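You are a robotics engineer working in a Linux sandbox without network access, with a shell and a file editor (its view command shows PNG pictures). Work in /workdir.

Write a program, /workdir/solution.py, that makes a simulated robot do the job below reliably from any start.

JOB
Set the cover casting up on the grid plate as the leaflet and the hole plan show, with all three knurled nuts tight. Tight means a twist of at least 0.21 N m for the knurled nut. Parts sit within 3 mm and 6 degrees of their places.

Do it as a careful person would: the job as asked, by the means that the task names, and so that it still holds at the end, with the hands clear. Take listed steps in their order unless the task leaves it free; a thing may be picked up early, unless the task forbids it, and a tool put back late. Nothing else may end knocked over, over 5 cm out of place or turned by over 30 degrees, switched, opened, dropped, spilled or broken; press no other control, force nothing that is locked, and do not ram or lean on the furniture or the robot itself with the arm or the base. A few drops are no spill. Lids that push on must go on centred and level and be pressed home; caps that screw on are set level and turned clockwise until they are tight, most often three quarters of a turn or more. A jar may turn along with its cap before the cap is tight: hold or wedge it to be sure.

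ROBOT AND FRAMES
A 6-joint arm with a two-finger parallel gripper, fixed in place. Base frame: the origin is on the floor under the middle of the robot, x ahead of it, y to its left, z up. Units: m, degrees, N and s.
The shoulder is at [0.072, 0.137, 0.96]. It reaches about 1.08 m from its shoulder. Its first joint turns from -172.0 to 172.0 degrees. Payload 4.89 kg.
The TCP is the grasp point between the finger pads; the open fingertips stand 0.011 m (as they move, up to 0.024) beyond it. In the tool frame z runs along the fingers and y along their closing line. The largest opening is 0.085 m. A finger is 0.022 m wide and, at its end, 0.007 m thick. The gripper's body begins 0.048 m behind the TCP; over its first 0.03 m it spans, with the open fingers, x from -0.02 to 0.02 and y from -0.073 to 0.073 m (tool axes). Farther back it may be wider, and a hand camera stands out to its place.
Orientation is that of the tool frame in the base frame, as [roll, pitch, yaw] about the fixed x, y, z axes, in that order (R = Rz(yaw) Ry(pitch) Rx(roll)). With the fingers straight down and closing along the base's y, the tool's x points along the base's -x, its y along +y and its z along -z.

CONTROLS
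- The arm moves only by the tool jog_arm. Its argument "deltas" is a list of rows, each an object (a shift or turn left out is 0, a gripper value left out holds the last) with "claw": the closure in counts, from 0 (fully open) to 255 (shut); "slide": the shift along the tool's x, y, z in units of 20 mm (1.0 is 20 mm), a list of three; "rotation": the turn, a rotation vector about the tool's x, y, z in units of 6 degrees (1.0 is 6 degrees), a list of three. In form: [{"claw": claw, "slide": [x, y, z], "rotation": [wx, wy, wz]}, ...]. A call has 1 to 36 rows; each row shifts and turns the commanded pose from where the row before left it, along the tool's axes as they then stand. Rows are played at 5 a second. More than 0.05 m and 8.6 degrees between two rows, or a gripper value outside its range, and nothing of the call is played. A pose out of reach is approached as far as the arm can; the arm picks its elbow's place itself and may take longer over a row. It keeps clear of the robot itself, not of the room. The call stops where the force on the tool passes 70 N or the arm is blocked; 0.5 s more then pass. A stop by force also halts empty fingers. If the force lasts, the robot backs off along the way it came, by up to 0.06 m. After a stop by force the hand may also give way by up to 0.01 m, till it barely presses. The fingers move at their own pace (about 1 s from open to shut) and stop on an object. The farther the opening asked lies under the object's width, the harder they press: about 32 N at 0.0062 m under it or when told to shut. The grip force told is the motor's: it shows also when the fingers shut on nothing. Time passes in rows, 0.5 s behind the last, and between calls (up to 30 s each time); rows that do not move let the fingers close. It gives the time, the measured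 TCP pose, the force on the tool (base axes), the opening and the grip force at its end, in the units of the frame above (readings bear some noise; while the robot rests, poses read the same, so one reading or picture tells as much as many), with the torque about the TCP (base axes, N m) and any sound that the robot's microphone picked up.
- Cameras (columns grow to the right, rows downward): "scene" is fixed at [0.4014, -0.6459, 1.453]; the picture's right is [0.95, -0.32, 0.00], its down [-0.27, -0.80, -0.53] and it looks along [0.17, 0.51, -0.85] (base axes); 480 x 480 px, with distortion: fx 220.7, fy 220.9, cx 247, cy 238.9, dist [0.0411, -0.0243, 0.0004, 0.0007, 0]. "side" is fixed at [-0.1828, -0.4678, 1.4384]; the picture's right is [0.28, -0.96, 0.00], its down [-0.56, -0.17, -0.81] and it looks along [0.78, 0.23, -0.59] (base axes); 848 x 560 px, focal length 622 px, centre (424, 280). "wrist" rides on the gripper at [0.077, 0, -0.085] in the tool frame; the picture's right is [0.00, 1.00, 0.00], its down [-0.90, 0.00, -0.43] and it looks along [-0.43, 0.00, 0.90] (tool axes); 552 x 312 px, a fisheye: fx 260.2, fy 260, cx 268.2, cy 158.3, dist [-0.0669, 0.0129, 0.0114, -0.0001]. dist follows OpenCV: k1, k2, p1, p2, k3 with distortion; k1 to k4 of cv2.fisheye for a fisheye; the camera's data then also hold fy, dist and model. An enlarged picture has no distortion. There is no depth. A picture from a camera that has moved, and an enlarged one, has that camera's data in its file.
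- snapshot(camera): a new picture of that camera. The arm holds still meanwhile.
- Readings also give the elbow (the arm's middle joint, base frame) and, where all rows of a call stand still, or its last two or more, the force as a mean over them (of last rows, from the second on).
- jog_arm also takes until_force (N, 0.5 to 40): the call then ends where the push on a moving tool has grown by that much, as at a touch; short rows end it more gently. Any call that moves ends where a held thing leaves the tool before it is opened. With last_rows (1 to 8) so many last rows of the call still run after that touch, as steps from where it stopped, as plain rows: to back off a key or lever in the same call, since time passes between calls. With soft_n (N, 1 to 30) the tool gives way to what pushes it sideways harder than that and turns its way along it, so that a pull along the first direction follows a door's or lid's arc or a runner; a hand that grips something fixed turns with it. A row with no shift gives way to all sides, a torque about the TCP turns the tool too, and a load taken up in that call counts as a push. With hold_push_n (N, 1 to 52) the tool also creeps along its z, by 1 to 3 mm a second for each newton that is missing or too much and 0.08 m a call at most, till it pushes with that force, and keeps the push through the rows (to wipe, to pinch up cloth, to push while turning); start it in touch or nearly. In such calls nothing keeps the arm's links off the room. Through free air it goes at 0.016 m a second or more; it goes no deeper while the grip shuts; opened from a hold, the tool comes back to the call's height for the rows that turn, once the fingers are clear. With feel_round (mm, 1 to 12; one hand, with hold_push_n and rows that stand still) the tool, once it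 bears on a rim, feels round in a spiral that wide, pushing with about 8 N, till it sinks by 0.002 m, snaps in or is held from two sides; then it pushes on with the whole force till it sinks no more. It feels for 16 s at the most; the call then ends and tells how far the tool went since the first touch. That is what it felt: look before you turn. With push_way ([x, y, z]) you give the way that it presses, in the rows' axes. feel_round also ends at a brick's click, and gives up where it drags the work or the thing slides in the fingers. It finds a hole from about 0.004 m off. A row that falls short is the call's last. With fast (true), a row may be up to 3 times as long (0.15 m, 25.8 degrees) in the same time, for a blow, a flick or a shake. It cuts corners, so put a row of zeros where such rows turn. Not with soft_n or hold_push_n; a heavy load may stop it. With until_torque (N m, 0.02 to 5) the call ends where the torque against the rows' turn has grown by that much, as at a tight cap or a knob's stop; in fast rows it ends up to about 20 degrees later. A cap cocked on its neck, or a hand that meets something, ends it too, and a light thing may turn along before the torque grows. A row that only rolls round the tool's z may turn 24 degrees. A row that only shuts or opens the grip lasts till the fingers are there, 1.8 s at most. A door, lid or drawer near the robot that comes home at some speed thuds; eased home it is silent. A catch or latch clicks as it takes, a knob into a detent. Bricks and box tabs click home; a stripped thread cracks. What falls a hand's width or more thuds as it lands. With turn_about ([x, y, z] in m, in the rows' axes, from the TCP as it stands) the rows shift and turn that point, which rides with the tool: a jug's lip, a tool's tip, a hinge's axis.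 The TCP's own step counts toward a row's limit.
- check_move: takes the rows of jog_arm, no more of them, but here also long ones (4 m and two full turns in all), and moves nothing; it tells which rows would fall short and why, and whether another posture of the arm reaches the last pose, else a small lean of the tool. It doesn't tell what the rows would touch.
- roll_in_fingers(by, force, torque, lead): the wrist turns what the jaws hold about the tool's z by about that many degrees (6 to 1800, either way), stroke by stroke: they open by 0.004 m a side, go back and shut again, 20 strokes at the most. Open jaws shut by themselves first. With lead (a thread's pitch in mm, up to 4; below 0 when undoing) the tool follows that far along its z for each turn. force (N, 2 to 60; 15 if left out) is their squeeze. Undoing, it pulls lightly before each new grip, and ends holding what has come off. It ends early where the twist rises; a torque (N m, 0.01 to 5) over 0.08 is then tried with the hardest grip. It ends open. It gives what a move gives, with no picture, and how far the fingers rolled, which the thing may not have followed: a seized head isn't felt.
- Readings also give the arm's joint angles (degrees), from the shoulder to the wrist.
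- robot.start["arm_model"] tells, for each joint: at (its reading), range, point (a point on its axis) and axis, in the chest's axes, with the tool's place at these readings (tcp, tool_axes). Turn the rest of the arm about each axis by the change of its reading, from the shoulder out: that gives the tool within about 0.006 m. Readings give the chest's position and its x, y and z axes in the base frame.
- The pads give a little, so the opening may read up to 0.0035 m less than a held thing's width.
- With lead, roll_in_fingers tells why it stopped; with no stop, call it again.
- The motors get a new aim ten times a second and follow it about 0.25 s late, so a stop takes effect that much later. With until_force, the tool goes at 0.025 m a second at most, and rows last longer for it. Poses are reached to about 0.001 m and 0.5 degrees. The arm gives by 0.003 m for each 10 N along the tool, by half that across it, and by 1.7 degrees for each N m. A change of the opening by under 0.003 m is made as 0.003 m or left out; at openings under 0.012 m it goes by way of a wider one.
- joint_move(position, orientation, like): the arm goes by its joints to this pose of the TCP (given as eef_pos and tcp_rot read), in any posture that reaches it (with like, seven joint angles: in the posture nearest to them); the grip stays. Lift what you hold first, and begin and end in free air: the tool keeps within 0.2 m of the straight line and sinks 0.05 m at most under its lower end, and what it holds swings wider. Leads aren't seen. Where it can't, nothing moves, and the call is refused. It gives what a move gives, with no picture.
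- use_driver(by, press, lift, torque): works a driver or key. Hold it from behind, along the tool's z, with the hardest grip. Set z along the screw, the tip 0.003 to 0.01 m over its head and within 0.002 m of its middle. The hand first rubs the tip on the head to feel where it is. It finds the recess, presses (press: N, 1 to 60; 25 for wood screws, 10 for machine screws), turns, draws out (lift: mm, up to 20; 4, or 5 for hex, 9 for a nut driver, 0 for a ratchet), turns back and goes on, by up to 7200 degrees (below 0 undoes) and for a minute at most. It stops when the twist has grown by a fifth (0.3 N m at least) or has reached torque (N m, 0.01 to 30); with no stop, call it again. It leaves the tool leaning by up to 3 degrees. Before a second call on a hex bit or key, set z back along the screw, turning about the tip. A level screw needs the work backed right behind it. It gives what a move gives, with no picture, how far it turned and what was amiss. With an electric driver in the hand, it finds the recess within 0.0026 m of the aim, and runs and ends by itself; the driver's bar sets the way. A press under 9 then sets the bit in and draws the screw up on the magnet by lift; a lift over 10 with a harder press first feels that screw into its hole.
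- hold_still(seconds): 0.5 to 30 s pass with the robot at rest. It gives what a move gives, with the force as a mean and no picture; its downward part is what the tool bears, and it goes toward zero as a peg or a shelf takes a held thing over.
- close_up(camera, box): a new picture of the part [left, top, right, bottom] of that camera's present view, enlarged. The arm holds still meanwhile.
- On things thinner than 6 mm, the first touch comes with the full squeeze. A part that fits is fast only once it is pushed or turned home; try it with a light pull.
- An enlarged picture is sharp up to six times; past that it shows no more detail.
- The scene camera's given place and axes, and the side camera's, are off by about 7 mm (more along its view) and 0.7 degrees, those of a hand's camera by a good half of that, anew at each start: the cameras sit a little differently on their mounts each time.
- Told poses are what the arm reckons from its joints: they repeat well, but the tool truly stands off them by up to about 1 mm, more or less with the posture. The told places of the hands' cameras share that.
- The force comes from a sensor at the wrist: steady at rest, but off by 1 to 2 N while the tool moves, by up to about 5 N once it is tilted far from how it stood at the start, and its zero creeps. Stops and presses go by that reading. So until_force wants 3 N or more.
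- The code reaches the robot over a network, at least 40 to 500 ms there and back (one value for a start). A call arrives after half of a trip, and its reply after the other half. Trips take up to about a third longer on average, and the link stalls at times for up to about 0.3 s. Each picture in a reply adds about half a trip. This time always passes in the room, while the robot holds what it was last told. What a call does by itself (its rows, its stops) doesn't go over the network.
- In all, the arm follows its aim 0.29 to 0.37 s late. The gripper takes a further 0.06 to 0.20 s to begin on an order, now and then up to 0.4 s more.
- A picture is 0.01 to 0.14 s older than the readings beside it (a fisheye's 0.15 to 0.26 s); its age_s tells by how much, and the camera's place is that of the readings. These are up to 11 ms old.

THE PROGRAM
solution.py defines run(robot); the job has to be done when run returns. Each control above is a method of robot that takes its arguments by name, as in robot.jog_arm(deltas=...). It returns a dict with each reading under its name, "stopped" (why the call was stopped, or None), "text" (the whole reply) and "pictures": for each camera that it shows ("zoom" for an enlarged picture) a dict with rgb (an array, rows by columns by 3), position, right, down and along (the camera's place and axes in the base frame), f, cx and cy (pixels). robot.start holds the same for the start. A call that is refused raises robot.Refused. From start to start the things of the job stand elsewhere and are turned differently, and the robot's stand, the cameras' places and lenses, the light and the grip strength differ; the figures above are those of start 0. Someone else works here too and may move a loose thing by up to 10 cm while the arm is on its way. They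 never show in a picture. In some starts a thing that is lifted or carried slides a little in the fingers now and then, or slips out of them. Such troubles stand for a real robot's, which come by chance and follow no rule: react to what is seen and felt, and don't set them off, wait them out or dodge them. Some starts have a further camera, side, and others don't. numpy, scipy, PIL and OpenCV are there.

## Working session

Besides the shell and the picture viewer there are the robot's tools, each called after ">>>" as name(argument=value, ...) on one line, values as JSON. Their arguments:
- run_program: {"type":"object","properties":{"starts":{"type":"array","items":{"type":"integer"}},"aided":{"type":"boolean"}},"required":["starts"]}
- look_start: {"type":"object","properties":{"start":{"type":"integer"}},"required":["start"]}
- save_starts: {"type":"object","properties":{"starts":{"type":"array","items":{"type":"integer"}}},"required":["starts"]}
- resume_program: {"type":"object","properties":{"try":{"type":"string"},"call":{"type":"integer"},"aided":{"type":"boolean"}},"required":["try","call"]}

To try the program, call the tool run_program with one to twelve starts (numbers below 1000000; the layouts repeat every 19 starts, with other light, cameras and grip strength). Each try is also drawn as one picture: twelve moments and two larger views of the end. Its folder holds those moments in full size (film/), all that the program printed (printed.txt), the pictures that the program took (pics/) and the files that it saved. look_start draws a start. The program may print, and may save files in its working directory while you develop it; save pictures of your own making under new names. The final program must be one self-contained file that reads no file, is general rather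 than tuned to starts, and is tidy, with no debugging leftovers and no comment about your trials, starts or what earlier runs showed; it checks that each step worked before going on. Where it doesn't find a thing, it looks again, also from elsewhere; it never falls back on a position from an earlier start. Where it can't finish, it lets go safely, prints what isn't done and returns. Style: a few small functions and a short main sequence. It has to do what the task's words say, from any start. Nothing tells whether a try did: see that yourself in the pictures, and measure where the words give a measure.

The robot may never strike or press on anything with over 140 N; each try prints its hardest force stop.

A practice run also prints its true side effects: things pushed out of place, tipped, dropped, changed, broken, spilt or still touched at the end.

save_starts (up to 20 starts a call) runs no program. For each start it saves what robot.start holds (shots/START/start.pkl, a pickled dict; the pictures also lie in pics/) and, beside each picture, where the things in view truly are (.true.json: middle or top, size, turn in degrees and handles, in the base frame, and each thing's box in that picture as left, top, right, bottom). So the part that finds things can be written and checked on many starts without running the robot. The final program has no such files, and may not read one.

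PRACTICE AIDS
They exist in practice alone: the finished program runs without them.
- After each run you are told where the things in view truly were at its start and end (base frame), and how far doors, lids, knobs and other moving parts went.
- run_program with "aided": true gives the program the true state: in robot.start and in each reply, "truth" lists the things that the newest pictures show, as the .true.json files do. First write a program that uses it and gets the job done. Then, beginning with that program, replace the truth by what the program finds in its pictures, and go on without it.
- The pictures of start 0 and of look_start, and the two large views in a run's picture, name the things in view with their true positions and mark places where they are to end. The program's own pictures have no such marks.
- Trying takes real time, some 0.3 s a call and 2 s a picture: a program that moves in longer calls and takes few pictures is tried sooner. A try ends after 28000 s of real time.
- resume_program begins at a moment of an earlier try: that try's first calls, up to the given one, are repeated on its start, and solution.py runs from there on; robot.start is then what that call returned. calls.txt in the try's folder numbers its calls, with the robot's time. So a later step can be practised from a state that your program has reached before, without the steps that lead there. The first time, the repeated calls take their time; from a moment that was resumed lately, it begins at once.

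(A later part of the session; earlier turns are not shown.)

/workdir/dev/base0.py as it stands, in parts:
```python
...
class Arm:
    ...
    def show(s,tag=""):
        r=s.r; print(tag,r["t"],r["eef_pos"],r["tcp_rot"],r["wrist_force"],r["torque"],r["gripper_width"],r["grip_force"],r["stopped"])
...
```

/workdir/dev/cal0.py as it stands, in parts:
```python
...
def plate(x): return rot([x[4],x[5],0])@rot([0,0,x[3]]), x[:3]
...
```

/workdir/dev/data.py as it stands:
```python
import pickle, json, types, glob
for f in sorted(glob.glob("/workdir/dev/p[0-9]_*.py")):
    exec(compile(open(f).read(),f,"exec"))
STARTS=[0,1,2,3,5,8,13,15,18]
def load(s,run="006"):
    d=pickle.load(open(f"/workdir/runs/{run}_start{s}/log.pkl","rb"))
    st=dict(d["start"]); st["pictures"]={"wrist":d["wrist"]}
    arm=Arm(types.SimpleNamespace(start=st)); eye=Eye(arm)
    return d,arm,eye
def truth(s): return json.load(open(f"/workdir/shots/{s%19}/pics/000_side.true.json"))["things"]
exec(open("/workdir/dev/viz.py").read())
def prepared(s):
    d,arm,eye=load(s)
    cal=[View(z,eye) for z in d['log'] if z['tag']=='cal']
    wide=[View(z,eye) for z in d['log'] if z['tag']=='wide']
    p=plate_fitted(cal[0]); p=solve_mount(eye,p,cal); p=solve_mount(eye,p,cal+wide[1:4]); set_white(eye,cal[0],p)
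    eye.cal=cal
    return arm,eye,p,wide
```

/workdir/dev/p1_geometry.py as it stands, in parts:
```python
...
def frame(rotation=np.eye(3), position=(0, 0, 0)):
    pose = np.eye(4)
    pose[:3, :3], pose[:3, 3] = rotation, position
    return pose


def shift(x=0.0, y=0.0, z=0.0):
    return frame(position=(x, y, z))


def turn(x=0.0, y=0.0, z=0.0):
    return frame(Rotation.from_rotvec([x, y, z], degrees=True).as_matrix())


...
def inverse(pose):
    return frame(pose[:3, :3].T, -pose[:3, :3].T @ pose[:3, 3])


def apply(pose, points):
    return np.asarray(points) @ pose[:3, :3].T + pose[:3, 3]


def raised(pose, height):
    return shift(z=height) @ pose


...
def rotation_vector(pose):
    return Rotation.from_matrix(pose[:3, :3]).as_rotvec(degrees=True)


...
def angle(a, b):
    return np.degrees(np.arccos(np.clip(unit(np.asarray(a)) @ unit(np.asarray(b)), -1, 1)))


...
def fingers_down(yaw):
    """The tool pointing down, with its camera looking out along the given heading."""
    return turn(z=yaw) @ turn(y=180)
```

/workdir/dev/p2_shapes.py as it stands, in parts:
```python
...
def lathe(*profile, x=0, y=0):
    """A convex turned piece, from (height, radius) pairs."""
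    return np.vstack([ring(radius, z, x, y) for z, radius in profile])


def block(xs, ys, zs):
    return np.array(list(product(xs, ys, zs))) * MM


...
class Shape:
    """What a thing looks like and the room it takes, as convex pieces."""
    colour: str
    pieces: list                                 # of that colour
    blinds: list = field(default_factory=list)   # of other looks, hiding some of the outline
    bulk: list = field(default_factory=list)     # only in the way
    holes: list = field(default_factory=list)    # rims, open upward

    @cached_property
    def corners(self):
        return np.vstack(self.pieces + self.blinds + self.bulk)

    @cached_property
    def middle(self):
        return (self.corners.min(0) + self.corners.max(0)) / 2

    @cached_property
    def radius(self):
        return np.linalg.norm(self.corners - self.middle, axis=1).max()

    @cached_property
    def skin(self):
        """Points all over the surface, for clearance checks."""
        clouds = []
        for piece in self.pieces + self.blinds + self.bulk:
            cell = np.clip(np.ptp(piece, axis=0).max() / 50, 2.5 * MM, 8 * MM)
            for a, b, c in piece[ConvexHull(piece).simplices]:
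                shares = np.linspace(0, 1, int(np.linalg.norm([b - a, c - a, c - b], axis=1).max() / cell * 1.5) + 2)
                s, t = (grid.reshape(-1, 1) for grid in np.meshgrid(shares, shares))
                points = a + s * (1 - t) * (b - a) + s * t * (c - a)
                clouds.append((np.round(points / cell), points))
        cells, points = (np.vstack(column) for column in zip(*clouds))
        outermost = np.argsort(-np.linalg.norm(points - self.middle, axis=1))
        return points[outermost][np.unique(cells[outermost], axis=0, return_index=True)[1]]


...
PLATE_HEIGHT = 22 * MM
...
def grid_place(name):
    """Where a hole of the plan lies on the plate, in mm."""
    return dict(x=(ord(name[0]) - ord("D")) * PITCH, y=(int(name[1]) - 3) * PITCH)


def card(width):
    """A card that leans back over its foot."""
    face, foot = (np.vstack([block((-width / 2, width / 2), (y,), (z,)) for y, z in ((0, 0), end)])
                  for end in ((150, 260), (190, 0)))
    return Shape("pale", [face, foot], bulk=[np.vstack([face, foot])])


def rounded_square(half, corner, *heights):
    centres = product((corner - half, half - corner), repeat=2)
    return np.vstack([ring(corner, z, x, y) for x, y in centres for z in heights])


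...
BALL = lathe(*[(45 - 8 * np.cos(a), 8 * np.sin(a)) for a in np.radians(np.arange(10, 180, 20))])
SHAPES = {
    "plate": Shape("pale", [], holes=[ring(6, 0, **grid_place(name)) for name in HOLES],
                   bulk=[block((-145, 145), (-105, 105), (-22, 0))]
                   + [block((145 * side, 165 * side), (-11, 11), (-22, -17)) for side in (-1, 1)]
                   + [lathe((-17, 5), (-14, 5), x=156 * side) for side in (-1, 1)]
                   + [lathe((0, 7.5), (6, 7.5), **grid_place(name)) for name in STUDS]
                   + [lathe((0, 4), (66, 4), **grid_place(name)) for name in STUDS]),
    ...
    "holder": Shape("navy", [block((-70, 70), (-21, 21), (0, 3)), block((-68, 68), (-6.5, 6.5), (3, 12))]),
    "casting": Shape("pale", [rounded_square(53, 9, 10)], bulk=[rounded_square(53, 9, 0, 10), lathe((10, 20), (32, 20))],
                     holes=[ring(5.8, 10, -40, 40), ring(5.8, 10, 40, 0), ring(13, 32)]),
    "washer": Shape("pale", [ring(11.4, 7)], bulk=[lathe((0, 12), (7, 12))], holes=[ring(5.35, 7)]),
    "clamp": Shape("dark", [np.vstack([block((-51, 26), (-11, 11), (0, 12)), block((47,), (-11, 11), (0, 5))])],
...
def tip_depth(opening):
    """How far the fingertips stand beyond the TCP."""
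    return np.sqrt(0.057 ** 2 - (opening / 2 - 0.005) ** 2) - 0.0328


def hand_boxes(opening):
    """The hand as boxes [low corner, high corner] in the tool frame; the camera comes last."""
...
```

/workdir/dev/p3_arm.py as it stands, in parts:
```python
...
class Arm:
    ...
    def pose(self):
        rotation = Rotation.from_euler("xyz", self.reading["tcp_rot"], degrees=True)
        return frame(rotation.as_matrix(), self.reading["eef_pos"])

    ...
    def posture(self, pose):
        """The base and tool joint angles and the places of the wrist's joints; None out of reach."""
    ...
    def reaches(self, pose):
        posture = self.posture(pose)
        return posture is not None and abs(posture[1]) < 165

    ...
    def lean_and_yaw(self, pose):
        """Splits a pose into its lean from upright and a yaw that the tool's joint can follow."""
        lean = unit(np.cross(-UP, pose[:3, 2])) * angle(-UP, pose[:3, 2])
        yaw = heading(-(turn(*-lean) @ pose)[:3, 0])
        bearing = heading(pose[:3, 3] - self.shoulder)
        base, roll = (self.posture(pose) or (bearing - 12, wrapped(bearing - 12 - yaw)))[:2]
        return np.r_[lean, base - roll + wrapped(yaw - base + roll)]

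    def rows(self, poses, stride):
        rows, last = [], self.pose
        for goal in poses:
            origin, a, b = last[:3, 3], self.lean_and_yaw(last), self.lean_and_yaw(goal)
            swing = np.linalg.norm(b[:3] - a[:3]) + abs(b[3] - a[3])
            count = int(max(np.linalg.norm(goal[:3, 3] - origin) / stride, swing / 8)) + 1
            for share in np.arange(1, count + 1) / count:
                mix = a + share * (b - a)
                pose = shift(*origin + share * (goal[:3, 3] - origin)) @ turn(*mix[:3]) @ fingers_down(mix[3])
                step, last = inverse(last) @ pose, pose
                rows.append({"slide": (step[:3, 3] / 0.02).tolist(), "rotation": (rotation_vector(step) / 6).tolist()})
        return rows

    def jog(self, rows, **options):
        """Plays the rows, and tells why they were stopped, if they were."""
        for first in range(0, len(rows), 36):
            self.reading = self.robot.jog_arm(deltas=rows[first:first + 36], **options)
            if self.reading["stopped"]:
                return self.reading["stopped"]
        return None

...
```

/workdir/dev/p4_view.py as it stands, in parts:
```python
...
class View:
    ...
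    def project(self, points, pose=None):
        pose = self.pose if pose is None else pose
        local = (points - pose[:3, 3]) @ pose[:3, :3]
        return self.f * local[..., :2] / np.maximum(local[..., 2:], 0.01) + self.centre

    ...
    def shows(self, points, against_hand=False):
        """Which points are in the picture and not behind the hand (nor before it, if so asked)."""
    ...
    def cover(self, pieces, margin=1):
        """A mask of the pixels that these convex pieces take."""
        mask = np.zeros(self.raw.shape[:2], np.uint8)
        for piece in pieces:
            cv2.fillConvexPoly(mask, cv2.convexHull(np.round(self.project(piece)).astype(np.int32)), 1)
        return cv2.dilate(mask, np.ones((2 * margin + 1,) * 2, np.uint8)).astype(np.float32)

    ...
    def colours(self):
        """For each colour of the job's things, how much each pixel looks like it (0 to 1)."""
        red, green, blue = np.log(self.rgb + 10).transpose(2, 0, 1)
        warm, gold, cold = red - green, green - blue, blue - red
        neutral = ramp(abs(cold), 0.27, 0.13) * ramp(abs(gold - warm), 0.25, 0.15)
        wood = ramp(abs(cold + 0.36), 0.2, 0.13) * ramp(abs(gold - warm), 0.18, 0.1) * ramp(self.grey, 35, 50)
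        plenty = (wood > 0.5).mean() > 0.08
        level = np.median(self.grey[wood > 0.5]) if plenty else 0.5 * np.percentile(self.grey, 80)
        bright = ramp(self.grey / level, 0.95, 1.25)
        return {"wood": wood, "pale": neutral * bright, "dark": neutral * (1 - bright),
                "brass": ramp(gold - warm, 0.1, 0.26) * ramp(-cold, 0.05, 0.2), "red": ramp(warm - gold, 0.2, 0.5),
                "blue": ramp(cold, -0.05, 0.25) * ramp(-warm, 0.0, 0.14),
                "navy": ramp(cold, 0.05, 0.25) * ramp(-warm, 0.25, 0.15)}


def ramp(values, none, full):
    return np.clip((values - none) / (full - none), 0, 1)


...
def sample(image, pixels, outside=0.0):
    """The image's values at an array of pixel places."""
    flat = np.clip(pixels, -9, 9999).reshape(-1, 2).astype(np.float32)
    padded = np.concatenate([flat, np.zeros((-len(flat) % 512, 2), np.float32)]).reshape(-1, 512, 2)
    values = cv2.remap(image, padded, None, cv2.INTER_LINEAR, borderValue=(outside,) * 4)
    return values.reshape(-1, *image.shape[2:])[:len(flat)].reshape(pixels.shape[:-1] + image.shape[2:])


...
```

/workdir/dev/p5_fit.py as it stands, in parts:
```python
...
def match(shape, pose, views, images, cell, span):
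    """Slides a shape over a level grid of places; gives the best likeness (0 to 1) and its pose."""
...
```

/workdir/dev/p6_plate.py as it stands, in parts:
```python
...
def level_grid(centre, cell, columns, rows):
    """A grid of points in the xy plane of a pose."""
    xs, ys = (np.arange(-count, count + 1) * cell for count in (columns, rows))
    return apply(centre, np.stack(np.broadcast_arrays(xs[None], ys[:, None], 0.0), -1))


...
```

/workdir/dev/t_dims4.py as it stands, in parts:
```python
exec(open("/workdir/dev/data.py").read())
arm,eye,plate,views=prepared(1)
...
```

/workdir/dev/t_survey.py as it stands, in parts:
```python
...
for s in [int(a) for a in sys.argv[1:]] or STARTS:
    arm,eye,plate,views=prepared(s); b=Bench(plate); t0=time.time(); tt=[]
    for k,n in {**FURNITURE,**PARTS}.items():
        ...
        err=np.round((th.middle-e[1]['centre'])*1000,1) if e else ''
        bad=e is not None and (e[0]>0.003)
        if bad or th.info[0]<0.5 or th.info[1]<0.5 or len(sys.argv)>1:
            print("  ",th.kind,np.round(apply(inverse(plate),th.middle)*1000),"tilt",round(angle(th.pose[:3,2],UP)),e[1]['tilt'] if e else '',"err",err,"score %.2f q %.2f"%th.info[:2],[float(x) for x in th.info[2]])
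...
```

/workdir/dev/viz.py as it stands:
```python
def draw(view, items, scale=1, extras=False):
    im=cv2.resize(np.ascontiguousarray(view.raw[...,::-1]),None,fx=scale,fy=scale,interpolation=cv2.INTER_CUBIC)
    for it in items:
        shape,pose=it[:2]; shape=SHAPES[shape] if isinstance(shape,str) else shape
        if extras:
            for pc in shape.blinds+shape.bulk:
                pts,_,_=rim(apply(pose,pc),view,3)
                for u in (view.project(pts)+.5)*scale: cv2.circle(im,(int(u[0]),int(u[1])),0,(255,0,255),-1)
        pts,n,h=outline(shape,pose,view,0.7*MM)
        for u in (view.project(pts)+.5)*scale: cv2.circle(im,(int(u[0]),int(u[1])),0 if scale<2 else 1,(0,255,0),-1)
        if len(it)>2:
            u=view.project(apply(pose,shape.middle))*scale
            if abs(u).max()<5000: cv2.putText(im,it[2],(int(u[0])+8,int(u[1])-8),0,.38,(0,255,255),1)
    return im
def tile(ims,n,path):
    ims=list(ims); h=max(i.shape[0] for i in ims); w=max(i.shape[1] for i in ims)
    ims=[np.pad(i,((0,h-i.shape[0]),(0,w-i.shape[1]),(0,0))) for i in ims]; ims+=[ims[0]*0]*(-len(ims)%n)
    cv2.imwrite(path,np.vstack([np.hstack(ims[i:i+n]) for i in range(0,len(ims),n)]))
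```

View /workdir/v/a.png

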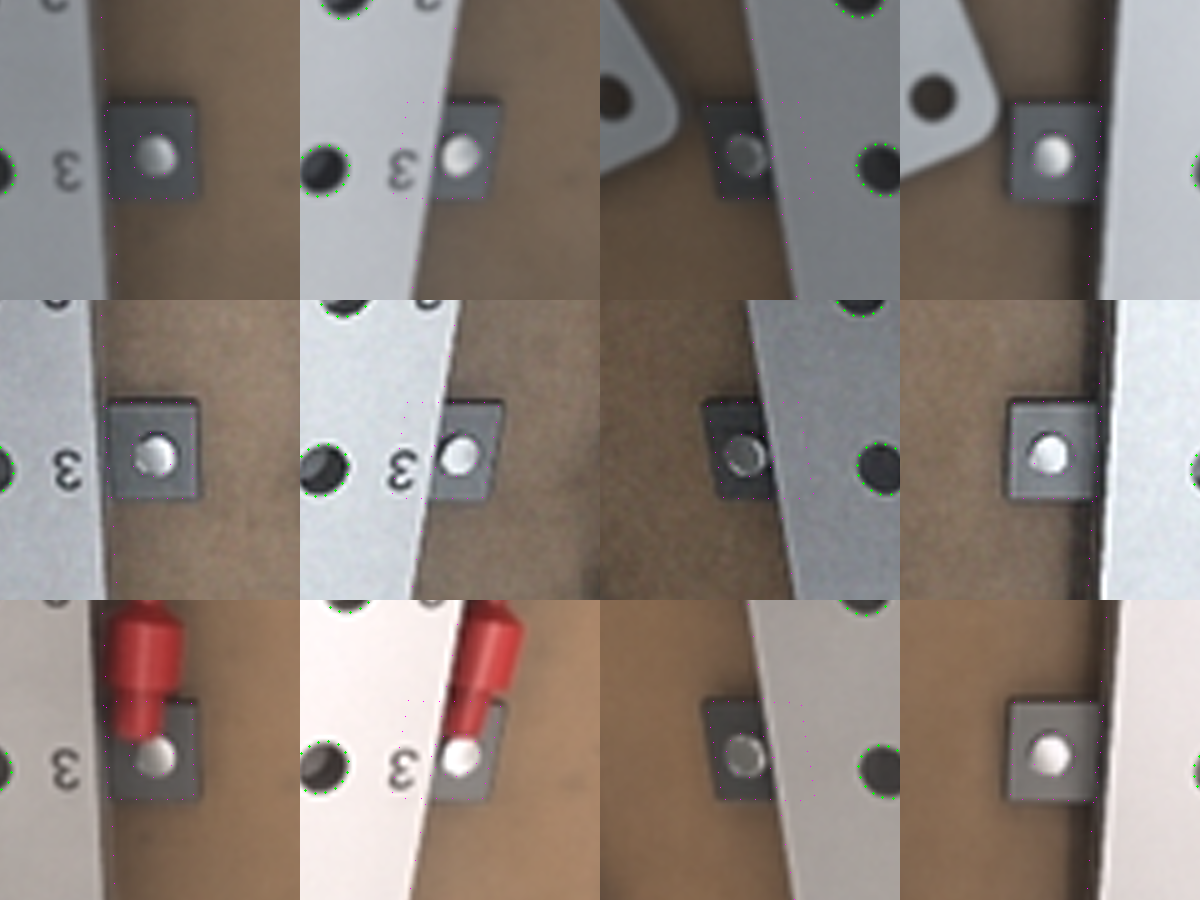

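```bash
cd /workdir/dev; python3 - <<'EOF'
p='/workdir/dev/p2_shapes.py'; s=open(p).read()
s=s.replace('''                   + [block((145 * side, 165 * side), (-11, 11), (-22, -17)) for side in (-1, 1)]
                   + [lathe((-17, 5), (-14, 5), x=156 * side) for side in (-1, 1)]
''','''                   + [block((145 * side, 166 * side), (-11, 11), (-22, -14)) for side in (-1, 1)]
''').replace("(66, 4)","(58, 4)")
s=s.replace('''    @cached_property
    def skin(self):''','''    @cached_property
    def faces(self):
        return [ConvexHull(piece).equations for piece in self.solids]

    @cached_property
    def skin(self):''')
s=s.replace('''    @cached_property
    def corners(self):
        return np.vstack(self.pieces + self.blinds + self.bulk)
''','''    @cached_property
    def solids(self):
        return [piece for piece in self.pieces + self.blinds + self.bulk if np.ptp(piece, axis=0).min() > 0]

    @cached_property
    def corners(self):
        return np.vstack(self.solids)
''')
s=s.replace("        for piece in self.pieces + self.blinds + self.bulk:\n            cell","        for piece in self.solids:\n            cell")
s=s.replace('''    return Shape("pale", [face, foot], bulk=[np.vstack([face, foot])])''','''    return Shape("pale", [np.vstack([face, face + [0, MM, 0]]), foot], bulk=[np.vstack([face, foot])])''')
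s=s.replace('''    "casting": Shape("pale", [rounded_square(53, 9, 10)], bulk=[rounded_square(53, 9, 0, 10), lathe((10, 20), (32, 20))],
''','''    "casting": Shape("pale", [rounded_square(53, 9, 10)],
                     bulk=[rounded_square(53, 9, 0, 10), lathe((10, 20), (32, 20))] + [apply(turn(z=yaw), RIB) for yaw in (45, 180, 270)],
''')
s=s.replace('''SHAPES = {''','''RIB = np.vstack([block((19,), (-2, 2), (10, 25)), block((42,), (-2, 2), (10,))])
SHAPES = {''')
open(p,'w').write(s)
EOF
cat > p7_bench.py <<'EOF'


# ---------------------------------------------------------------- what stands on the bench

FURNITURE = {"sheet": 1, "plan": 1, "rack": 1, "holder": 1}
PARTS = {"casting": 1, "washer": 3, "clamp": 3, "nut": 3, "heel": 3, "dowel": 2, "ball": 1, "button": 3}
CARDS = ("sheet", "plan")
PEGS = ("button", "dowel", "heel", "ball")


@dataclass(eq=False)
class Thing:
    kind: str
    pose: np.ndarray
    loose: bool = False

    @property
    def shape(self):
        return SHAPES[self.kind]

    @property
    def middle(self):
        return apply(self.pose, self.shape.middle)

    @property
    def solids(self):
        return [apply(self.pose, piece) for piece in self.shape.solids]

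    @property
    def skin(self):
        return apply(self.pose, self.shape.skin)

    def depth_of(self, points):
        """How deep the deepest of the points lies inside this thing; below 0 if all are outside."""
        local = apply(inverse(self.pose), points)
        return max(-(local @ faces[:, :3].T + faces[:, 3]).max(1).min() for faces in self.shape.faces)


def rest_attitudes(kind):
    """The ways in which a thing may lie on a level face."""
    if kind in PEGS:
        return [np.eye(4)] + [turn(z=yaw) @ turn(y=90) for yaw in range(0, 360, 20)]
    yaws = {"sheet": range(-40, 41, 5), "plan": range(-40, 41, 5), "rack": range(0, 90, 10),
            "casting": range(0, 90, 10), "holder": range(0, 180, 10), "clamp": range(0, 180, 10)}
    return [turn(z=yaw) for yaw in yaws.get(kind, [0])]


def settle(kind, pose, views, search=4 * MM):
    """Fits a roughly known pose to the views; the holes tell which way round a thing lies."""
    shape = SHAPES[kind]
    slack = (5, 5, 0.3, 0.1, 0.1, 8 if kind in ("casting", "clamp", "rack", "holder") else 0.1)
    if kind in PEGS and abs(pose[2, 2]) < 0.7:
        slack = (5, 5, 1.5, 3, 3, 10)
    if kind in CARDS:
        slack, search = (20, 20, 0.1, 0.1, 0.1, 5), 12 * MM
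    middle = shift(*shape.middle[:2])
    ways = {"casting": (0, 90, 180, 270), "clamp": (0, 180)}.get(kind, [0])
    return max((fit(shape, pose @ middle @ turn(z=way) @ inverse(middle), views, slack, search) for way in ways),
               key=lambda result: result[1])


class Bench:
    """The things that have been found, and the search for the others."""

    def __init__(self, plate):
        self.plate, self.height = plate, plate[2, 3] - PLATE_HEIGHT
        self.things = [Thing("plate", plate)]

    def supports(self, point):
        """The heights of the faces that may carry a thing at this point."""
        skin = np.vstack([thing.skin for thing in self.things if not thing.loose and thing.kind not in CARDS])
        tops = skin[np.linalg.norm((skin - point)[:, :2], axis=1) < 6 * MM, 2]
        return {self.height, tops.max(initial=self.height)}

    def resting(self, kind, attitude, point, floor):
        """The pose of a thing that rests on that floor with its middle over the point."""
        shape, turned = SHAPES[kind], frame(self.plate[:3, :3]) @ attitude
        lowest = apply(turned, shape.corners)[:, 2].min()
        return shift(*(point - apply(turned, shape.middle))[:2], floor - lowest) @ turned

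    def has_room(self, thing, overlap=3 * MM):
        return all(other.depth_of(thing.skin) < overlap for other in self.things if other is not thing)

    def unexplained(self, view, colour):
        """How much each pixel has that colour, though no known thing accounts for it."""
        known = [thing for thing in self.things if thing.shape.colour == colour or thing.kind in CARDS]
        return view.colours[colour] * (1 - view.cover([solid for thing in known for solid in thing.solids]))

    def mosaic(self, views, images, height):
        """The images laid over each other on a plane at that height over the bench, and its points."""
        grid = level_grid(raised(self.plate, height - PLATE_HEIGHT), 2 * MM, 320, 150)
        total, seen = 0, 0
        for view, image in zip(views, images):
            pixels = view.project(grid)
            total, seen = total + sample(image * view.clear, pixels), seen + sample(view.clear, pixels)
        return total / np.maximum(seen, 1), grid

    def find_top(self, views):
        """Marks the bench's top, as far as the views show its wood."""
        wood, _ = self.mosaic(views, [view.colours["wood"] for view in views], 0)
        points = cv2.findNonZero(cv2.erode(np.uint8(wood > 0.6), np.ones((9, 9))))
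        self.top = cv2.fillConvexPoly(np.zeros(wood.shape, np.uint8), cv2.convexHull(points), 1)

    def seeds(self, kind, views, images):
        """Places on the bench where the images show a patch that may be such a thing."""
        if kind in CARDS:
            return apply(self.plate, [(x, 0.28, 0) for x in (-0.3, -0.1, 0.1, 0.3)])
        likeness, grid = self.mosaic(views, images, 15 * MM)
        width = np.ptp(SHAPES[kind].corners, axis=0)[:2].min() / (2 * MM)
        likeness = cv2.GaussianBlur(likeness, None, width / 3.5) * self.top
        window = np.ones((int(SHAPES[kind].radius / (3 * MM)) | 1,) * 2)
        peaks = (likeness == cv2.dilate(likeness, window)) & (likeness > 0.2)
        return grid[peaks][np.argsort(-likeness[peaks])[:12]]

    def candidate(self, kind, seed, views, images):
        """The likeliest such thing near the seed for which there is room, with the quality of its fit."""
        shape = SHAPES[kind]
        cell = np.clip(shape.radius / 18, 2 * MM, 10 * MM)
        span = {"sheet": 10, "plan": 10, "clamp": 14, "holder": 14}.get(kind, 5)
        floors = self.supports(seed) if kind in PARTS else [self.height]
        matches = [match(shape, self.resting(kind, attitude, seed, floor), views, images, cell, span)
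                   for attitude, floor in product(rest_attitudes(kind), floors)]
        fits = [settle(kind, pose, views) for score, pose in sorted(matches, key=lambda m: -m[0])[:3] if score > 0.2]
        return [(Thing(kind, pose, kind in PARTS), quality) for pose, quality in fits]

    def find(self, kind, count, views):
        """Adds up to that many things of a kind that the views show."""
        shape = SHAPES[kind]
        images = [self.unexplained(view, shape.colour) for view in views]
        found = [pair for seed in self.seeds(kind, views, images) for pair in self.candidate(kind, seed, views, images)]
        for _ in range(count):
            found = [(thing, quality) for thing, quality in found if kind in CARDS or self.has_room(thing)]
            cell = np.clip(shape.radius / 25, 1.5 * MM, 10 * MM)
            scores = [quality * match(shape, thing.pose, views, images, cell, 0)[0] for thing, quality in found]
            if max(scores, default=0) < 0.15:
                return
            self.things.append(found[np.argmax(scores)][0])
            self.things[-1].info = (max(scores), found[np.argmax(scores)][1], [round(max([s for s, (t, _) in zip(scores, found) if np.linalg.norm(t.middle - self.things[-1].middle) > 0.012], default=0), 2)])
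            images = [self.unexplained(view, shape.colour) for view in views]
EOF
sed -i 's/b=Bench(plate); t0/b=Bench(plate); b.find_top(views); t0/; s/th.info\[0\]<0.5 or th.info\[1\]<0.5 or len(sys.argv)>1/th.info[0]<0.45 or th.info[1]<0.6 or th.kind=="button"/; s/e\[0\]>0.003/e[0]>0.0035/' t_survey.py
export OMP_NUM_THREADS=1 OPENBLAS_NUM_THREADS=1; (python3 t_survey.py 0 1 2 3 > /tmp/a.txt 2>&1 &  python3 t_survey.py 5 8 13 15 18 > /tmp/b.txt 2>&1; wait); cat /tmp/a.txt /tmp/b.txt
```

```text
start 0 time [2.7, 1.9, 1.2, 3.4, 3.7, 1.1, 11.8, 0.8, 2.9, 1.3, 0.9, 7.4] 24
   ball [-190.  -67.    4.] tilt 0 0 err [-0.  -1.1  0.9] score 0.43 q 0.75 [0.07]
   button [-438.  -10.   -6.] tilt 0 0 err [-0.1 -1.5  0.4] score 0.53 q 0.99 [0.52]
   button [  62. -160.   -6.] tilt 0 0 err [-0.6 -0.8  1.1] score 0.52 q 0.90 [0.21]
   button [-158.   -1.    2.] tilt 0 0 err [-0.8 -1.4  0.5] score 0.21 q 0.54 [0.2]
start 1 time [3.2, 2.1, 1.0, 2.8, 1.7, 1.0, 11.7, 0.7, 4.9, 1.1, 0.6, 7.1] 24
   button [-309.  129.   -6.] tilt 0 0 err [-0.4  0.   0.2] score 0.52 q 0.96 [0.51]
   button [-106.  150.   -6.] tilt 0 0 err [0.1 0.1 0.4] score 0.51 q 0.99 [0.5]
   button [-175.   73.   -6.] tilt 0 0 err [0.  0.3 0.3] score 0.50 q 0.97 [0.15]
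start 2 time [2.7, 2.5, 0.8, 2.1, 1.6, 1.2, 11.2, 0.7, 4.1, 1.0, 0.7, 6.4] 24
   button [  38. -154.   -6.] tilt 0 0 err [-1.1  0.1  1.2] score 0.68 q 0.96 [0.62]
   button [-286.   71.   -6.] tilt 0 0 err [-0.7 -0.5  1.1] score 0.62 q 0.95 [0.53]
   button [-219. -196.   -6.] tilt 0 0 err [-1.   0.6  1.2] score 0.53 q 0.89 [0.14]
start 3 time [2.5, 2.2, 0.8, 2.2, 1.6, 0.9, 10.0, 0.7, 4.2, 1.5, 0.7, 6.5] 24
   dowel [-62. 115.   1.] tilt 0 0 err [1.4 1.2 0.8] score 0.37 q 0.69 [0.09]
   button [-315.  103.   -6.] tilt 0 0 err [1.3 2.2 0.6] score 0.46 q 0.93 [0.46]
   button [-177.  127.   -6.] tilt 0 0 err [1.9 1.9 0.6] score 0.46 q 0.95 [0.31]
   button [-156.   59.  -13.] tilt 90 90 err [1.  1.1 0.2] score 0.31 q 0.68 [0.16]
start 5 time [2.9, 2.4, 1.1, 3.3, 3.2, 1.0, 10.4, 0.8, 2.7, 1.3, 0.9, 6.9] 24
   button [-358.   71.   -5.] tilt 0 0 err [ 1.4 -1.3  0.8] score 0.61 q 0.95 [0.5]
   button [-286. -120.   -5.] tilt 0 0 err [ 1.5 -2.3  0.8] score 0.50 q 0.77 [0.43]
   button [-431.  -31.   -6.] tilt 0 0 err [ 2.  -1.4  0.4] score 0.43 q 0.79 [0.17]
start 8 time [2.8, 1.9, 0.9, 3.2, 1.6, 1.2, 11.5, 0.7, 3.1, 1.1, 0.6, 6.3] 24
   heel [ -92. -133.    2.] tilt 0 0 err [ 0.7 -1.1  1.2] score 0.37 q 0.68 [0.14]
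   button [-181.  -97.  -12.] tilt 91 90 err [ 0.7 -0.8  1. ] score 0.64 q 0.98 [0.34]
   button [-319. -190.   -6.] tilt 0 0 err [ 0.9 -0.9  1.4] score 0.34 q 0.66 [0.27]
   button [-63. 144.  -6.] tilt 0 0 err [ 1.3 -1.1  1.3] score 0.27 q 0.90 [0.15]
start 13 time [2.8, 1.8, 0.9, 2.7, 1.7, 0.7, 9.7, 0.7, 4.3, 1.2, 0.6, 6.2] 24
   button [-434.   83.   -6.] tilt 0 0 err [1.3 0.8 0.7] score 0.58 q 0.99 [0.53]
   button [-396.  -45.   -6.] tilt 0 0 err [1.4 1.1 0.5] score 0.53 q 0.85 [0.31]
   button [  -7. -118.   -6.] tilt 0 0 err [0.8 1.2 0.8] score 0.31 q 0.63 [0.17]
start 15 time [2.6, 2.1, 0.9, 2.6, 1.5, 1.1, 11.2, 0.7, 3.8, 1.2, 0.6, 6.1] 24
   button [-166.  -48.   -5.] tilt 0 0 err [0.2 0.9 0.5] score 0.48 q 0.90 [0.46]
   button [-203.  123.   -6.] tilt 0 0 err [1.2 0.4 0.1] score 0.46 q 0.99 [0.33]
   button [-489.  -49.   -6.] tilt 0 0 err [0.9 0.5 0.2] score 0.33 q 0.85 [0.17]
start 18 time [2.7, 2.1, 1.0, 2.3, 1.6, 0.9, 10.7, 0.7, 3.6, 1.0, 0.5, 6.3] 24
   nut [ 130. -164.  -13.] tilt 0  err  score 0.34 q 0.70 [0.12]
   heel [-172.  -24.    2.] tilt 0 0 err [1.2 0.5 0.9] score 0.44 q 0.80 [0.12]
   dowel [-483.  -40.    1.] tilt 0 0 err [0.1 1.1 1.3] score 0.43 q 0.77 [0.23]
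   button [ -35. -144.   -6.] tilt 0 0 err [1.1 0.9 1. ] score 0.34 q 0.72 [0.3]
   button [-317. -194.   -6.] tilt 0 0 err [0.8 0.8 1. ] score 0.30 q 0.62 [0.28]
   button [-216.   89.   -6.] tilt 0 0 err [1.5 0.5 0.9] score 0.28 q 0.78 [0.15]
```

```bash
cd /workdir/dev; cat > t_weak.py <<'EOF'
exec(open("/workdir/dev/data.py").read())
cases=[(0,"button",-158,-1,8),(8,"button",-63,144,0),(13,"button",-7,-118,0),(18,"button",-216,89,0),(18,"button",-317,-194,0),(8,"heel",-92,-133,0),(3,"dowel",-62,115,0)]
ims=[]
for s,k,x,y,z in cases:
    arm,eye,plate,views=prepared(s); pose=plate@shift(x*MM,y*MM,(z-22)*MM); row=[]
    for v in views:
        m=apply(pose,SHAPES[k].middle)
        if not v.shows(m[None])[0] or len(row)>=6: continue
        c=(v.project(m)*4).astype(int)
        for im in (draw(v,[(k,pose)],4),cv2.resize(np.uint8(v.colours[SHAPES[k].colour]*255),None,fx=4,fy=4)[...,None].repeat(3,2)):
            im=np.pad(im,((100,100),(100,100),(0,0))); row.append(im[c[1]:c[1]+200,c[0]:c[0]+200])
        p=v.project(m).astype(int); print(s,k,v.rgb[p[1],p[0]].round(),end=" | ")
    print(); ims+=row+[row[0]*0]*(6-len(row))
tile(ims,6,"/workdir/v/a.png")
EOF
python3 t_weak.py
```

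```text
0 button [43. 41. 43.] | 0 button [66. 67. 68.] | 0 button [63. 62. 64.] | 
8 button [45. 41. 40.] | 8 button [58. 55. 53.] | 8 button [35. 30. 28.] | 
13 button [50. 52. 52.] | 13 button [91. 96. 97.] | 13 button [74. 78. 78.] | 
18 button [79. 77. 77.] | 18 button [103. 101.  99.] | 18 button [52. 48. 45.] | 
18 button [112. 113. 114.] | 18 button [126. 125. 123.] | 
8 heel [ 55.  84. 133.] | 8 heel [113. 150. 215.] | 
3 dowel [108.  80.  25.] | 3 dowel [134. 100.  42.] | 3 dowel [120.  93.  41.] | 
```

View /workdir/v/a.png

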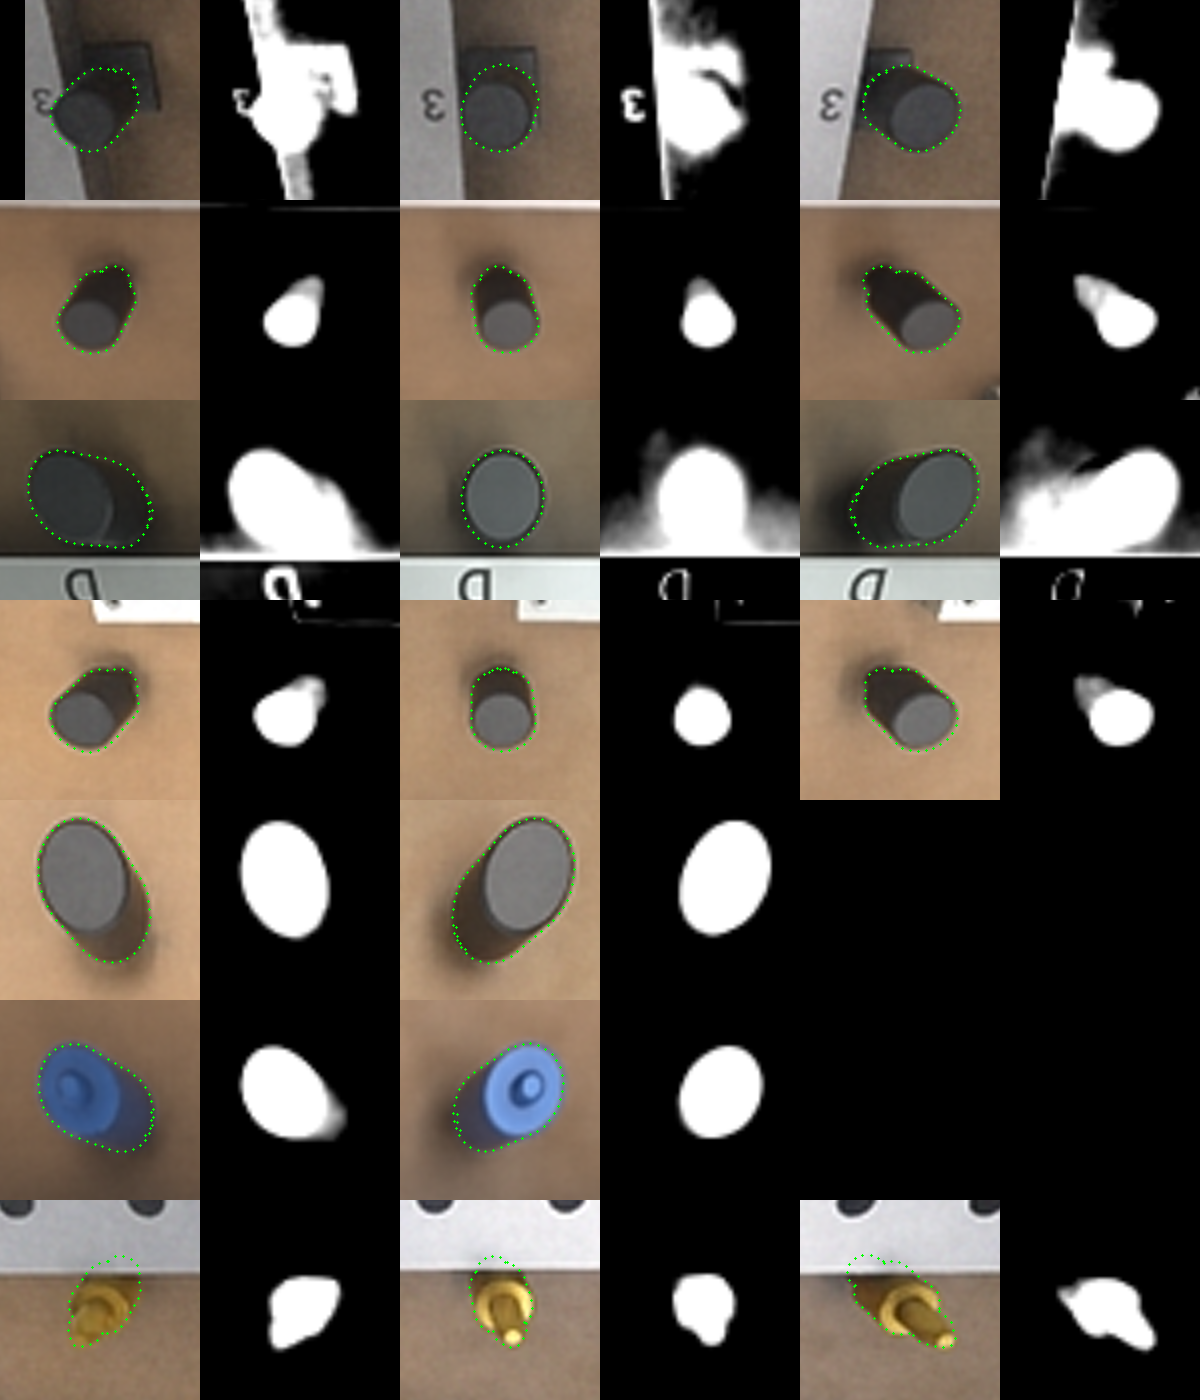

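```bash
cd /workdir/dev; python3 - <<'EOF'
p='/workdir/dev/p4_view.py'; s=open(p).read()
s=s.replace('''        return {"wood": wood, "pale": neutral * bright, "dark": neutral * (1 - bright),
''','''        black = ramp(self.grey / level, 0.5, 0.3) * ramp(abs(gold - warm), 0.25, 0.15) * ramp(cold, 0.27, 0.13)
        return {"wood": wood, "pale": neutral * bright, "dark": np.maximum(neutral * (1 - bright), black),
''')
open(p,'w').write(s)
p='/workdir/dev/p3_arm.py'; s=open(p).read()
a=s.index("    def rows(self, poses, stride):"); b=s.index("    def jog(self")
s=s[:a]+'''    def path(self, poses, stride=0.045):
        """The poses, with as many between them as the rows of a move need."""
        path = [poses[0]]
        for start, goal in zip(poses, poses[1:]):
            way, a, b = (goal - start)[:3, 3], self.lean_and_yaw(start), self.lean_and_yaw(goal)
            swing = np.linalg.norm(b[:3] - a[:3]) + abs(b[3] - a[3])
            count = int(max(np.linalg.norm(way) / stride, swing / 8)) + 1
            for share in np.arange(1, count + 1) / count:
                mix = a + share * (b - a)
                path.append(shift(*start[:3, 3] + share * way) @ turn(*mix[:3]) @ fingers_down(mix[3]))
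        return path

    def rows(self, poses, stride):
        path = self.path([self.pose, *poses], stride)
        steps = [inverse(a) @ b for a, b in zip(path, path[1:])]
        return [{"slide": (step[:3, 3] / 0.02).tolist(), "rotation": (rotation_vector(step) / 6).tolist()} for step in steps]

'''+s[b:]
open(p,'w').write(s)
EOF
cat > p8_grips.py <<'EOF'


# ---------------------------------------------------------------- choosing grips

PLAY = 7 * MM          # how much wider than a part the fingers open
PEG_BODIES = {"button": (20, 32), "dowel": (18, 28), "heel": (18, 42), "ball": (18, 26)}   # width and top, in mm


@dataclass
class Grip:
    pose: np.ndarray   # of the tool, in the part's frame
    width: float
    cost: float


def pinch(place, yaw, lean, width, cost=0.0):
    """A grip with the middle of the fingertips' edge at that place."""
    pose = place @ fingers_down(yaw) @ turn(y=lean) @ shift(z=-tip_depth(width * MM))
    return Grip(pose, width * MM, cost + abs(lean) / 20)


def upright_grips(kind):
    """The grips by which a part can be set down upright."""
    def over(lowest, lean, x=0):
        return shift(x * MM, 0, (lowest + 11 * np.sin(np.radians(abs(lean)))) * MM)

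    if kind in PEGS:
        width, top = PEG_BODIES[kind]
        lows = {15: 0.5, max(top - 20, 15): 0, max(top - 8, 15): 1.5 if top < 40 else 0.5}
        steep = [pinch(over(low, lean), 0, lean, width, cost) for low, cost in lows.items() for lean in (0, -12, 12, -24, 24)
                 if over(low, lean)[2, 3] < (top - 5) * MM]
        return steep + [pinch(over(max(top - 24, 14), lean, np.sign(lean) * back), 0, lean, width)
                        for size, back in ((35, 2.5), (45, 1), (55, 0)) for lean in (-size, size)]
    if kind == "clamp":
        return [pinch(over(2, lean, x), yaw, lean, 22, abs(x) / 20)
                for x, yaw, lean in product((0, -15, 12, -30), (0, 180), (0, -15, 15, -25))]
    if kind == "casting":
        return [pinch(over(14, lean), yaw, lean, 40) for yaw, lean in product((45, 225), (0, -15, 15, -25))]
    return [pinch(over(6, 0), 0, 0, 29)] if kind == "nut" else [pinch(over(1.8, 0), 0, 0, 24)]


def shifting_grips(thing):
    """The grips by which a part can be moved to another spot as it lies."""
    if thing.kind in PEGS and abs(thing.pose[2, 2]) < 0.7:
        width, top = PEG_BODIES[thing.kind]
        length = thing.shape.corners[:, 2].max() / MM
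        across = [pinch(shift(z=along * MM) @ turn(y=-90) @ shift(z=-bite * MM), yaw, lean, width, 6 - bite)
                  for along, yaw, (lean, bite) in product((top - 4, 19, 14), (0, 180), ((0, 6), (0, 3), (-20, 3)))]
        endwise = [pinch(shift(z=length / 2 * MM) @ turn(y=-90) @ shift(y=side * MM, z=-bite * MM), yaw, 0, length, 7 - bite + abs(side) / 4)
                   for side, yaw, bite in product((0, -4, 4, -7, 7), (90, 270), (6, 3))]
        return across + endwise
    leaning = {"nut": (8, 29), "washer": (5, 24)}
    if thing.kind in leaning:
        height, width = leaning[thing.kind]
        return upright_grips(thing.kind) + [pinch(shift(z=height * MM), 0, lean, width) for lean in (-15, -25)]
    return upright_grips(thing.kind)


class Room:
    """How near the hand comes to what stands on the bench."""

    def __init__(self, arm, bench, without=None):
        self.arm, self.floor = arm, bench.height
        points = np.vstack([thing.skin for thing in bench.things if thing is not without])
        self.points = points[np.argsort(points[:, 2])]
        self.tree = cKDTree(self.points)

    def clearance(self, pose, opening, enough=8 * MM):
        """The least gap, counted up to enough; the bulk of the hand is given a wider berth than the fingers."""
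        if not self.arm.reaches(pose):
            return -1.0
        least = min(enough, self.tree.query(self.arm.posture(pose)[2])[0].min() - 0.085)
        near = self.points[np.sort(self.tree.query_ball_point(apply(pose, [0, 0, -0.07]), 0.15)).astype(int)]
        local = apply(inverse(pose), near)
        for low, high in hand_boxes(opening):
            berth, lowest = 4 * MM * (high[2] < 0), apply(pose, list(product(*zip(low, high))))[:, 2].min()
            above = local[np.searchsorted(near[:, 2], lowest - enough - berth):]
            gaps = np.linalg.norm(np.maximum(np.maximum(low - above, above - high), 0), axis=1)
            least = min(least, gaps.min(initial=1) - berth, lowest - self.floor - berth)
            if least < 0.8 * MM:
                break
        return least

    def best_spin(self, kind, pose, grip):
        """The least costly tool pose for that grip on a part; a round part may be taken from any side."""
        best = np.inf, None
        spins = [0] if kind in ("clamp", "casting") else range(0, 360, 15)
        for tool in (pose @ turn(z=spin) @ grip.pose for spin in spins):
            if abs(tool[2, 1]) < 0.13 and tool[2, 2] < -0.5 and self.arm.reaches(tool):
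                cost = abs(self.arm.posture(tool)[1]) / 150
                sunk = tool @ shift(z=tip_depth(grip.width) - tip_depth(grip.width + PLAY))
                gap = self.clearance(sunk, grip.width + PLAY) if cost < best[0] else 0
                if gap > 0.8 * MM and all(self.clearance(raised(tool, z), grip.width + PLAY) > 0.8 * MM for z in (0.03, 0.14)):
                    best = min(best, (cost + 6 * MM / gap - 0.75, tool), key=lambda option: option[0])
        return best


@dataclass
class Plan:
    thing: Thing
    grip: Grip
    take: np.ndarray   # the tool's poses
    put: np.ndarray
    cost: float


def plan_move(arm, bench, thing, goal, grips):
    """The best grip that leaves room for the hand both at the thing and at its goal, or None."""
    room, best = Room(arm, bench, without=thing), None
    for grip in sorted(grips, key=lambda grip: grip.cost):
        if best and best.cost <= grip.cost + 0.5:
            break
        take_cost, take = room.best_spin(thing.kind, thing.pose, grip)
        put_cost, put = room.best_spin(thing.kind, goal, grip) if take is not None else (0, None)
        if put is not None and (best is None or grip.cost + take_cost + put_cost < best.cost):
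            best = Plan(thing, grip, take, put, grip.cost + take_cost + put_cost)
    return best


def on_plate(name, height, yaw=0):
    return shift(*np.multiply([*grid_place(name).values(), height], MM)) @ turn(z=yaw)


STEPS = ([("button", name, -12, 0) for name in ("C1", "E1", "D3")]
         + [("dowel", name, -12, 0) for name in ("C3", "E2")]
         + [("heel", name, -12, 0) for name in ("A1", "G1", "D5")]
         + [("casting", "D2", 20, 0)]
         + [("clamp", name, 30, yaw) for name, yaw in zip(STUDS, (0, 180, -90))]
         + [("washer", name, 42, 0) for name in STUDS]
         + [("nut", name, 49, 0) for name in STUDS]
         + [("ball", "G5", -12, 0)])
EOF
cat > t_plan.py <<'EOF'
import sys,time,os
exec(open("/workdir/dev/data.py").read())
def surveyed(s):
    arm,eye,plate,views=prepared(s); b=Bench(plate); b.find_top(views); f=f"/tmp/bench{s}.pkl"
    if os.path.exists(f): b.things=[Thing(*t) for t in pickle.load(open(f,"rb"))]
    else:
        for k,n in {**FURNITURE,**PARTS}.items(): b.find(k,n,views)
        pickle.dump([(t.kind,t.pose,t.loose) for t in b.things],open(f,"wb"))
    return arm,eye,b,views
if __name__=="__main__":
  for s in [int(a) for a in sys.argv[1:]]:
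    arm,eye,b,views=surveyed(s); out=[]; t0=time.time()
    for kind,name,h,yaw in STEPS:
        goal=b.plate@on_plate(name,h,yaw)
        c=[t for t in b.things if t.kind==kind and t.loose]
        plans=[p for p in (plan_move(arm,b,t,goal,upright_grips(kind)) for t in c) if p]
        if plans:
            p=min(plans,key=lambda p:p.cost); t=p.thing
            out.append(f"{kind}:{p.cost:.1f}/{angle(p.take[:3,2],-UP):.0f}")
        else:
            t=c[0]; room=Room(arm,b,t); g=min(room.best_spin(kind,t.pose,g)[0]+g.cost for g in shifting_grips(t))
            out.append(f"**{kind} NONE at {np.round(apply(inverse(b.plate),t.middle)*1000)} tilt {angle(t.pose[:3,2],UP):.0f} shift {g:.1f}**")
        t.pose,t.loose=goal,False
    print(s,f"{time.time()-t0:.0f}s"," ".join(out))
EOF
export OMP_NUM_THREADS=1 OPENBLAS_NUM_THREADS=1; (python3 t_plan.py 0 1 2 3 > /tmp/a.txt 2>&1 &  python3 t_plan.py 5 8 13 15 18 > /tmp/b.txt 2>&1; wait); cat /tmp/a.txt /tmp/b.txt
```

```text
0 8s button:1.5/0 button:1.9/0 button:2.2/24 dowel:1.4/0 dowel:4.2/35 heel:0.3/0 heel:0.9/12 heel:2.0/24 casting:1.0/0 clamp:2.8/0 clamp:2.6/0 clamp:2.5/0 washer:1.0/0 washer:1.2/0 washer:0.7/0 nut:0.3/0 nut:0.3/0 nut:0.6/0 ball:1.5/0
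1 9s button:1.7/0 button:1.9/0 button:1.6/0 dowel:1.3/0 dowel:1.3/0 heel:0.4/0 heel:1.0/12 **heel NONE at [-292.   93.  -14.] tilt 90 shift 2.8** casting:0.3/0 clamp:2.9/0 clamp:3.0/0 clamp:2.7/0 washer:1.2/0 washer:1.3/0 washer:0.8/0 nut:0.3/0 nut:0.3/0 nut:0.3/0 ball:1.4/0
2 10s button:1.6/0 button:1.6/0 button:1.8/0 dowel:1.3/0 dowel:1.5/0 heel:0.4/0 heel:0.9/0 heel:0.8/0 casting:0.3/0 clamp:3.0/0 clamp:3.1/0 clamp:2.6/0 washer:1.2/0 washer:1.3/0 washer:0.8/0 nut:0.3/0 nut:0.3/0 nut:0.3/0 ball:2.9/24
3 8s button:1.6/0 button:2.3/12 **button NONE at [-156.   59.  -13.] tilt 90 shift 3.6** dowel:1.7/12 dowel:4.4/12 heel:0.4/0 heel:0.5/0 heel:1.2/12 casting:1.1/0 clamp:3.0/0 clamp:3.5/0 clamp:4.4/0 washer:1.2/0 washer:1.3/0 washer:0.7/0 nut:0.3/0 nut:0.3/0 nut:0.4/0 ball:1.4/0
5 9s button:1.6/0 button:1.9/0 button:1.7/0 dowel:1.3/0 dowel:1.3/0 heel:0.4/0 heel:0.5/0 heel:0.1/0 casting:0.8/0 clamp:3.0/0 clamp:3.0/0 clamp:2.7/0 washer:1.2/0 washer:1.3/0 washer:0.8/0 nut:0.3/0 nut:0.3/0 nut:0.3/0 ball:1.3/0
8 8s button:1.5/0 button:1.6/0 button:5.7/56 dowel:1.6/0 dowel:1.8/12 heel:0.4/0 heel:0.5/0 heel:2.0/24 casting:0.5/0 clamp:2.7/0 clamp:3.2/0 clamp:2.7/0 washer:1.1/0 washer:1.2/0 washer:0.8/0 nut:0.3/0 nut:0.3/0 nut:0.3/0 **ball NONE at [-156.  -31.  -12.] tilt 93 shift inf**
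13 9s button:1.5/0 button:2.1/0 button:2.1/0 dowel:1.3/0 dowel:1.4/0 heel:0.4/0 heel:0.3/0 heel:0.7/0 casting:0.4/0 clamp:2.5/0 clamp:2.9/0 clamp:3.2/0 washer:1.3/0 washer:1.2/0 washer:0.9/0 nut:0.3/0 nut:0.3/0 **nut NONE at [456.  44. -13.] tilt 0 shift 1.1** ball:1.3/0
15 9s button:2.0/12 button:2.2/12 button:2.0/0 dowel:1.4/0 dowel:2.7/24 heel:0.5/0 heel:0.9/0 **heel NONE at [-180. -102.  -13.] tilt 89 shift 2.2** casting:0.7/0 clamp:3.0/0 clamp:3.2/0 clamp:3.1/0 washer:1.2/0 washer:1.2/0 washer:0.7/0 nut:0.3/0 nut:0.3/0 nut:0.5/0 ball:2.2/24
18 7s button:1.6/0 button:1.6/0 button:1.3/0 dowel:1.3/0 dowel:1.9/12 heel:0.4/0 heel:0.4/0 heel:0.4/0 casting:1.1/0 clamp:2.9/0 clamp:3.2/0 clamp:3.0/0 washer:1.3/0 washer:1.3/0 washer:0.8/0 nut:0.3/0 nut:0.3/0 nut:0.3/0 ball:1.5/0
```

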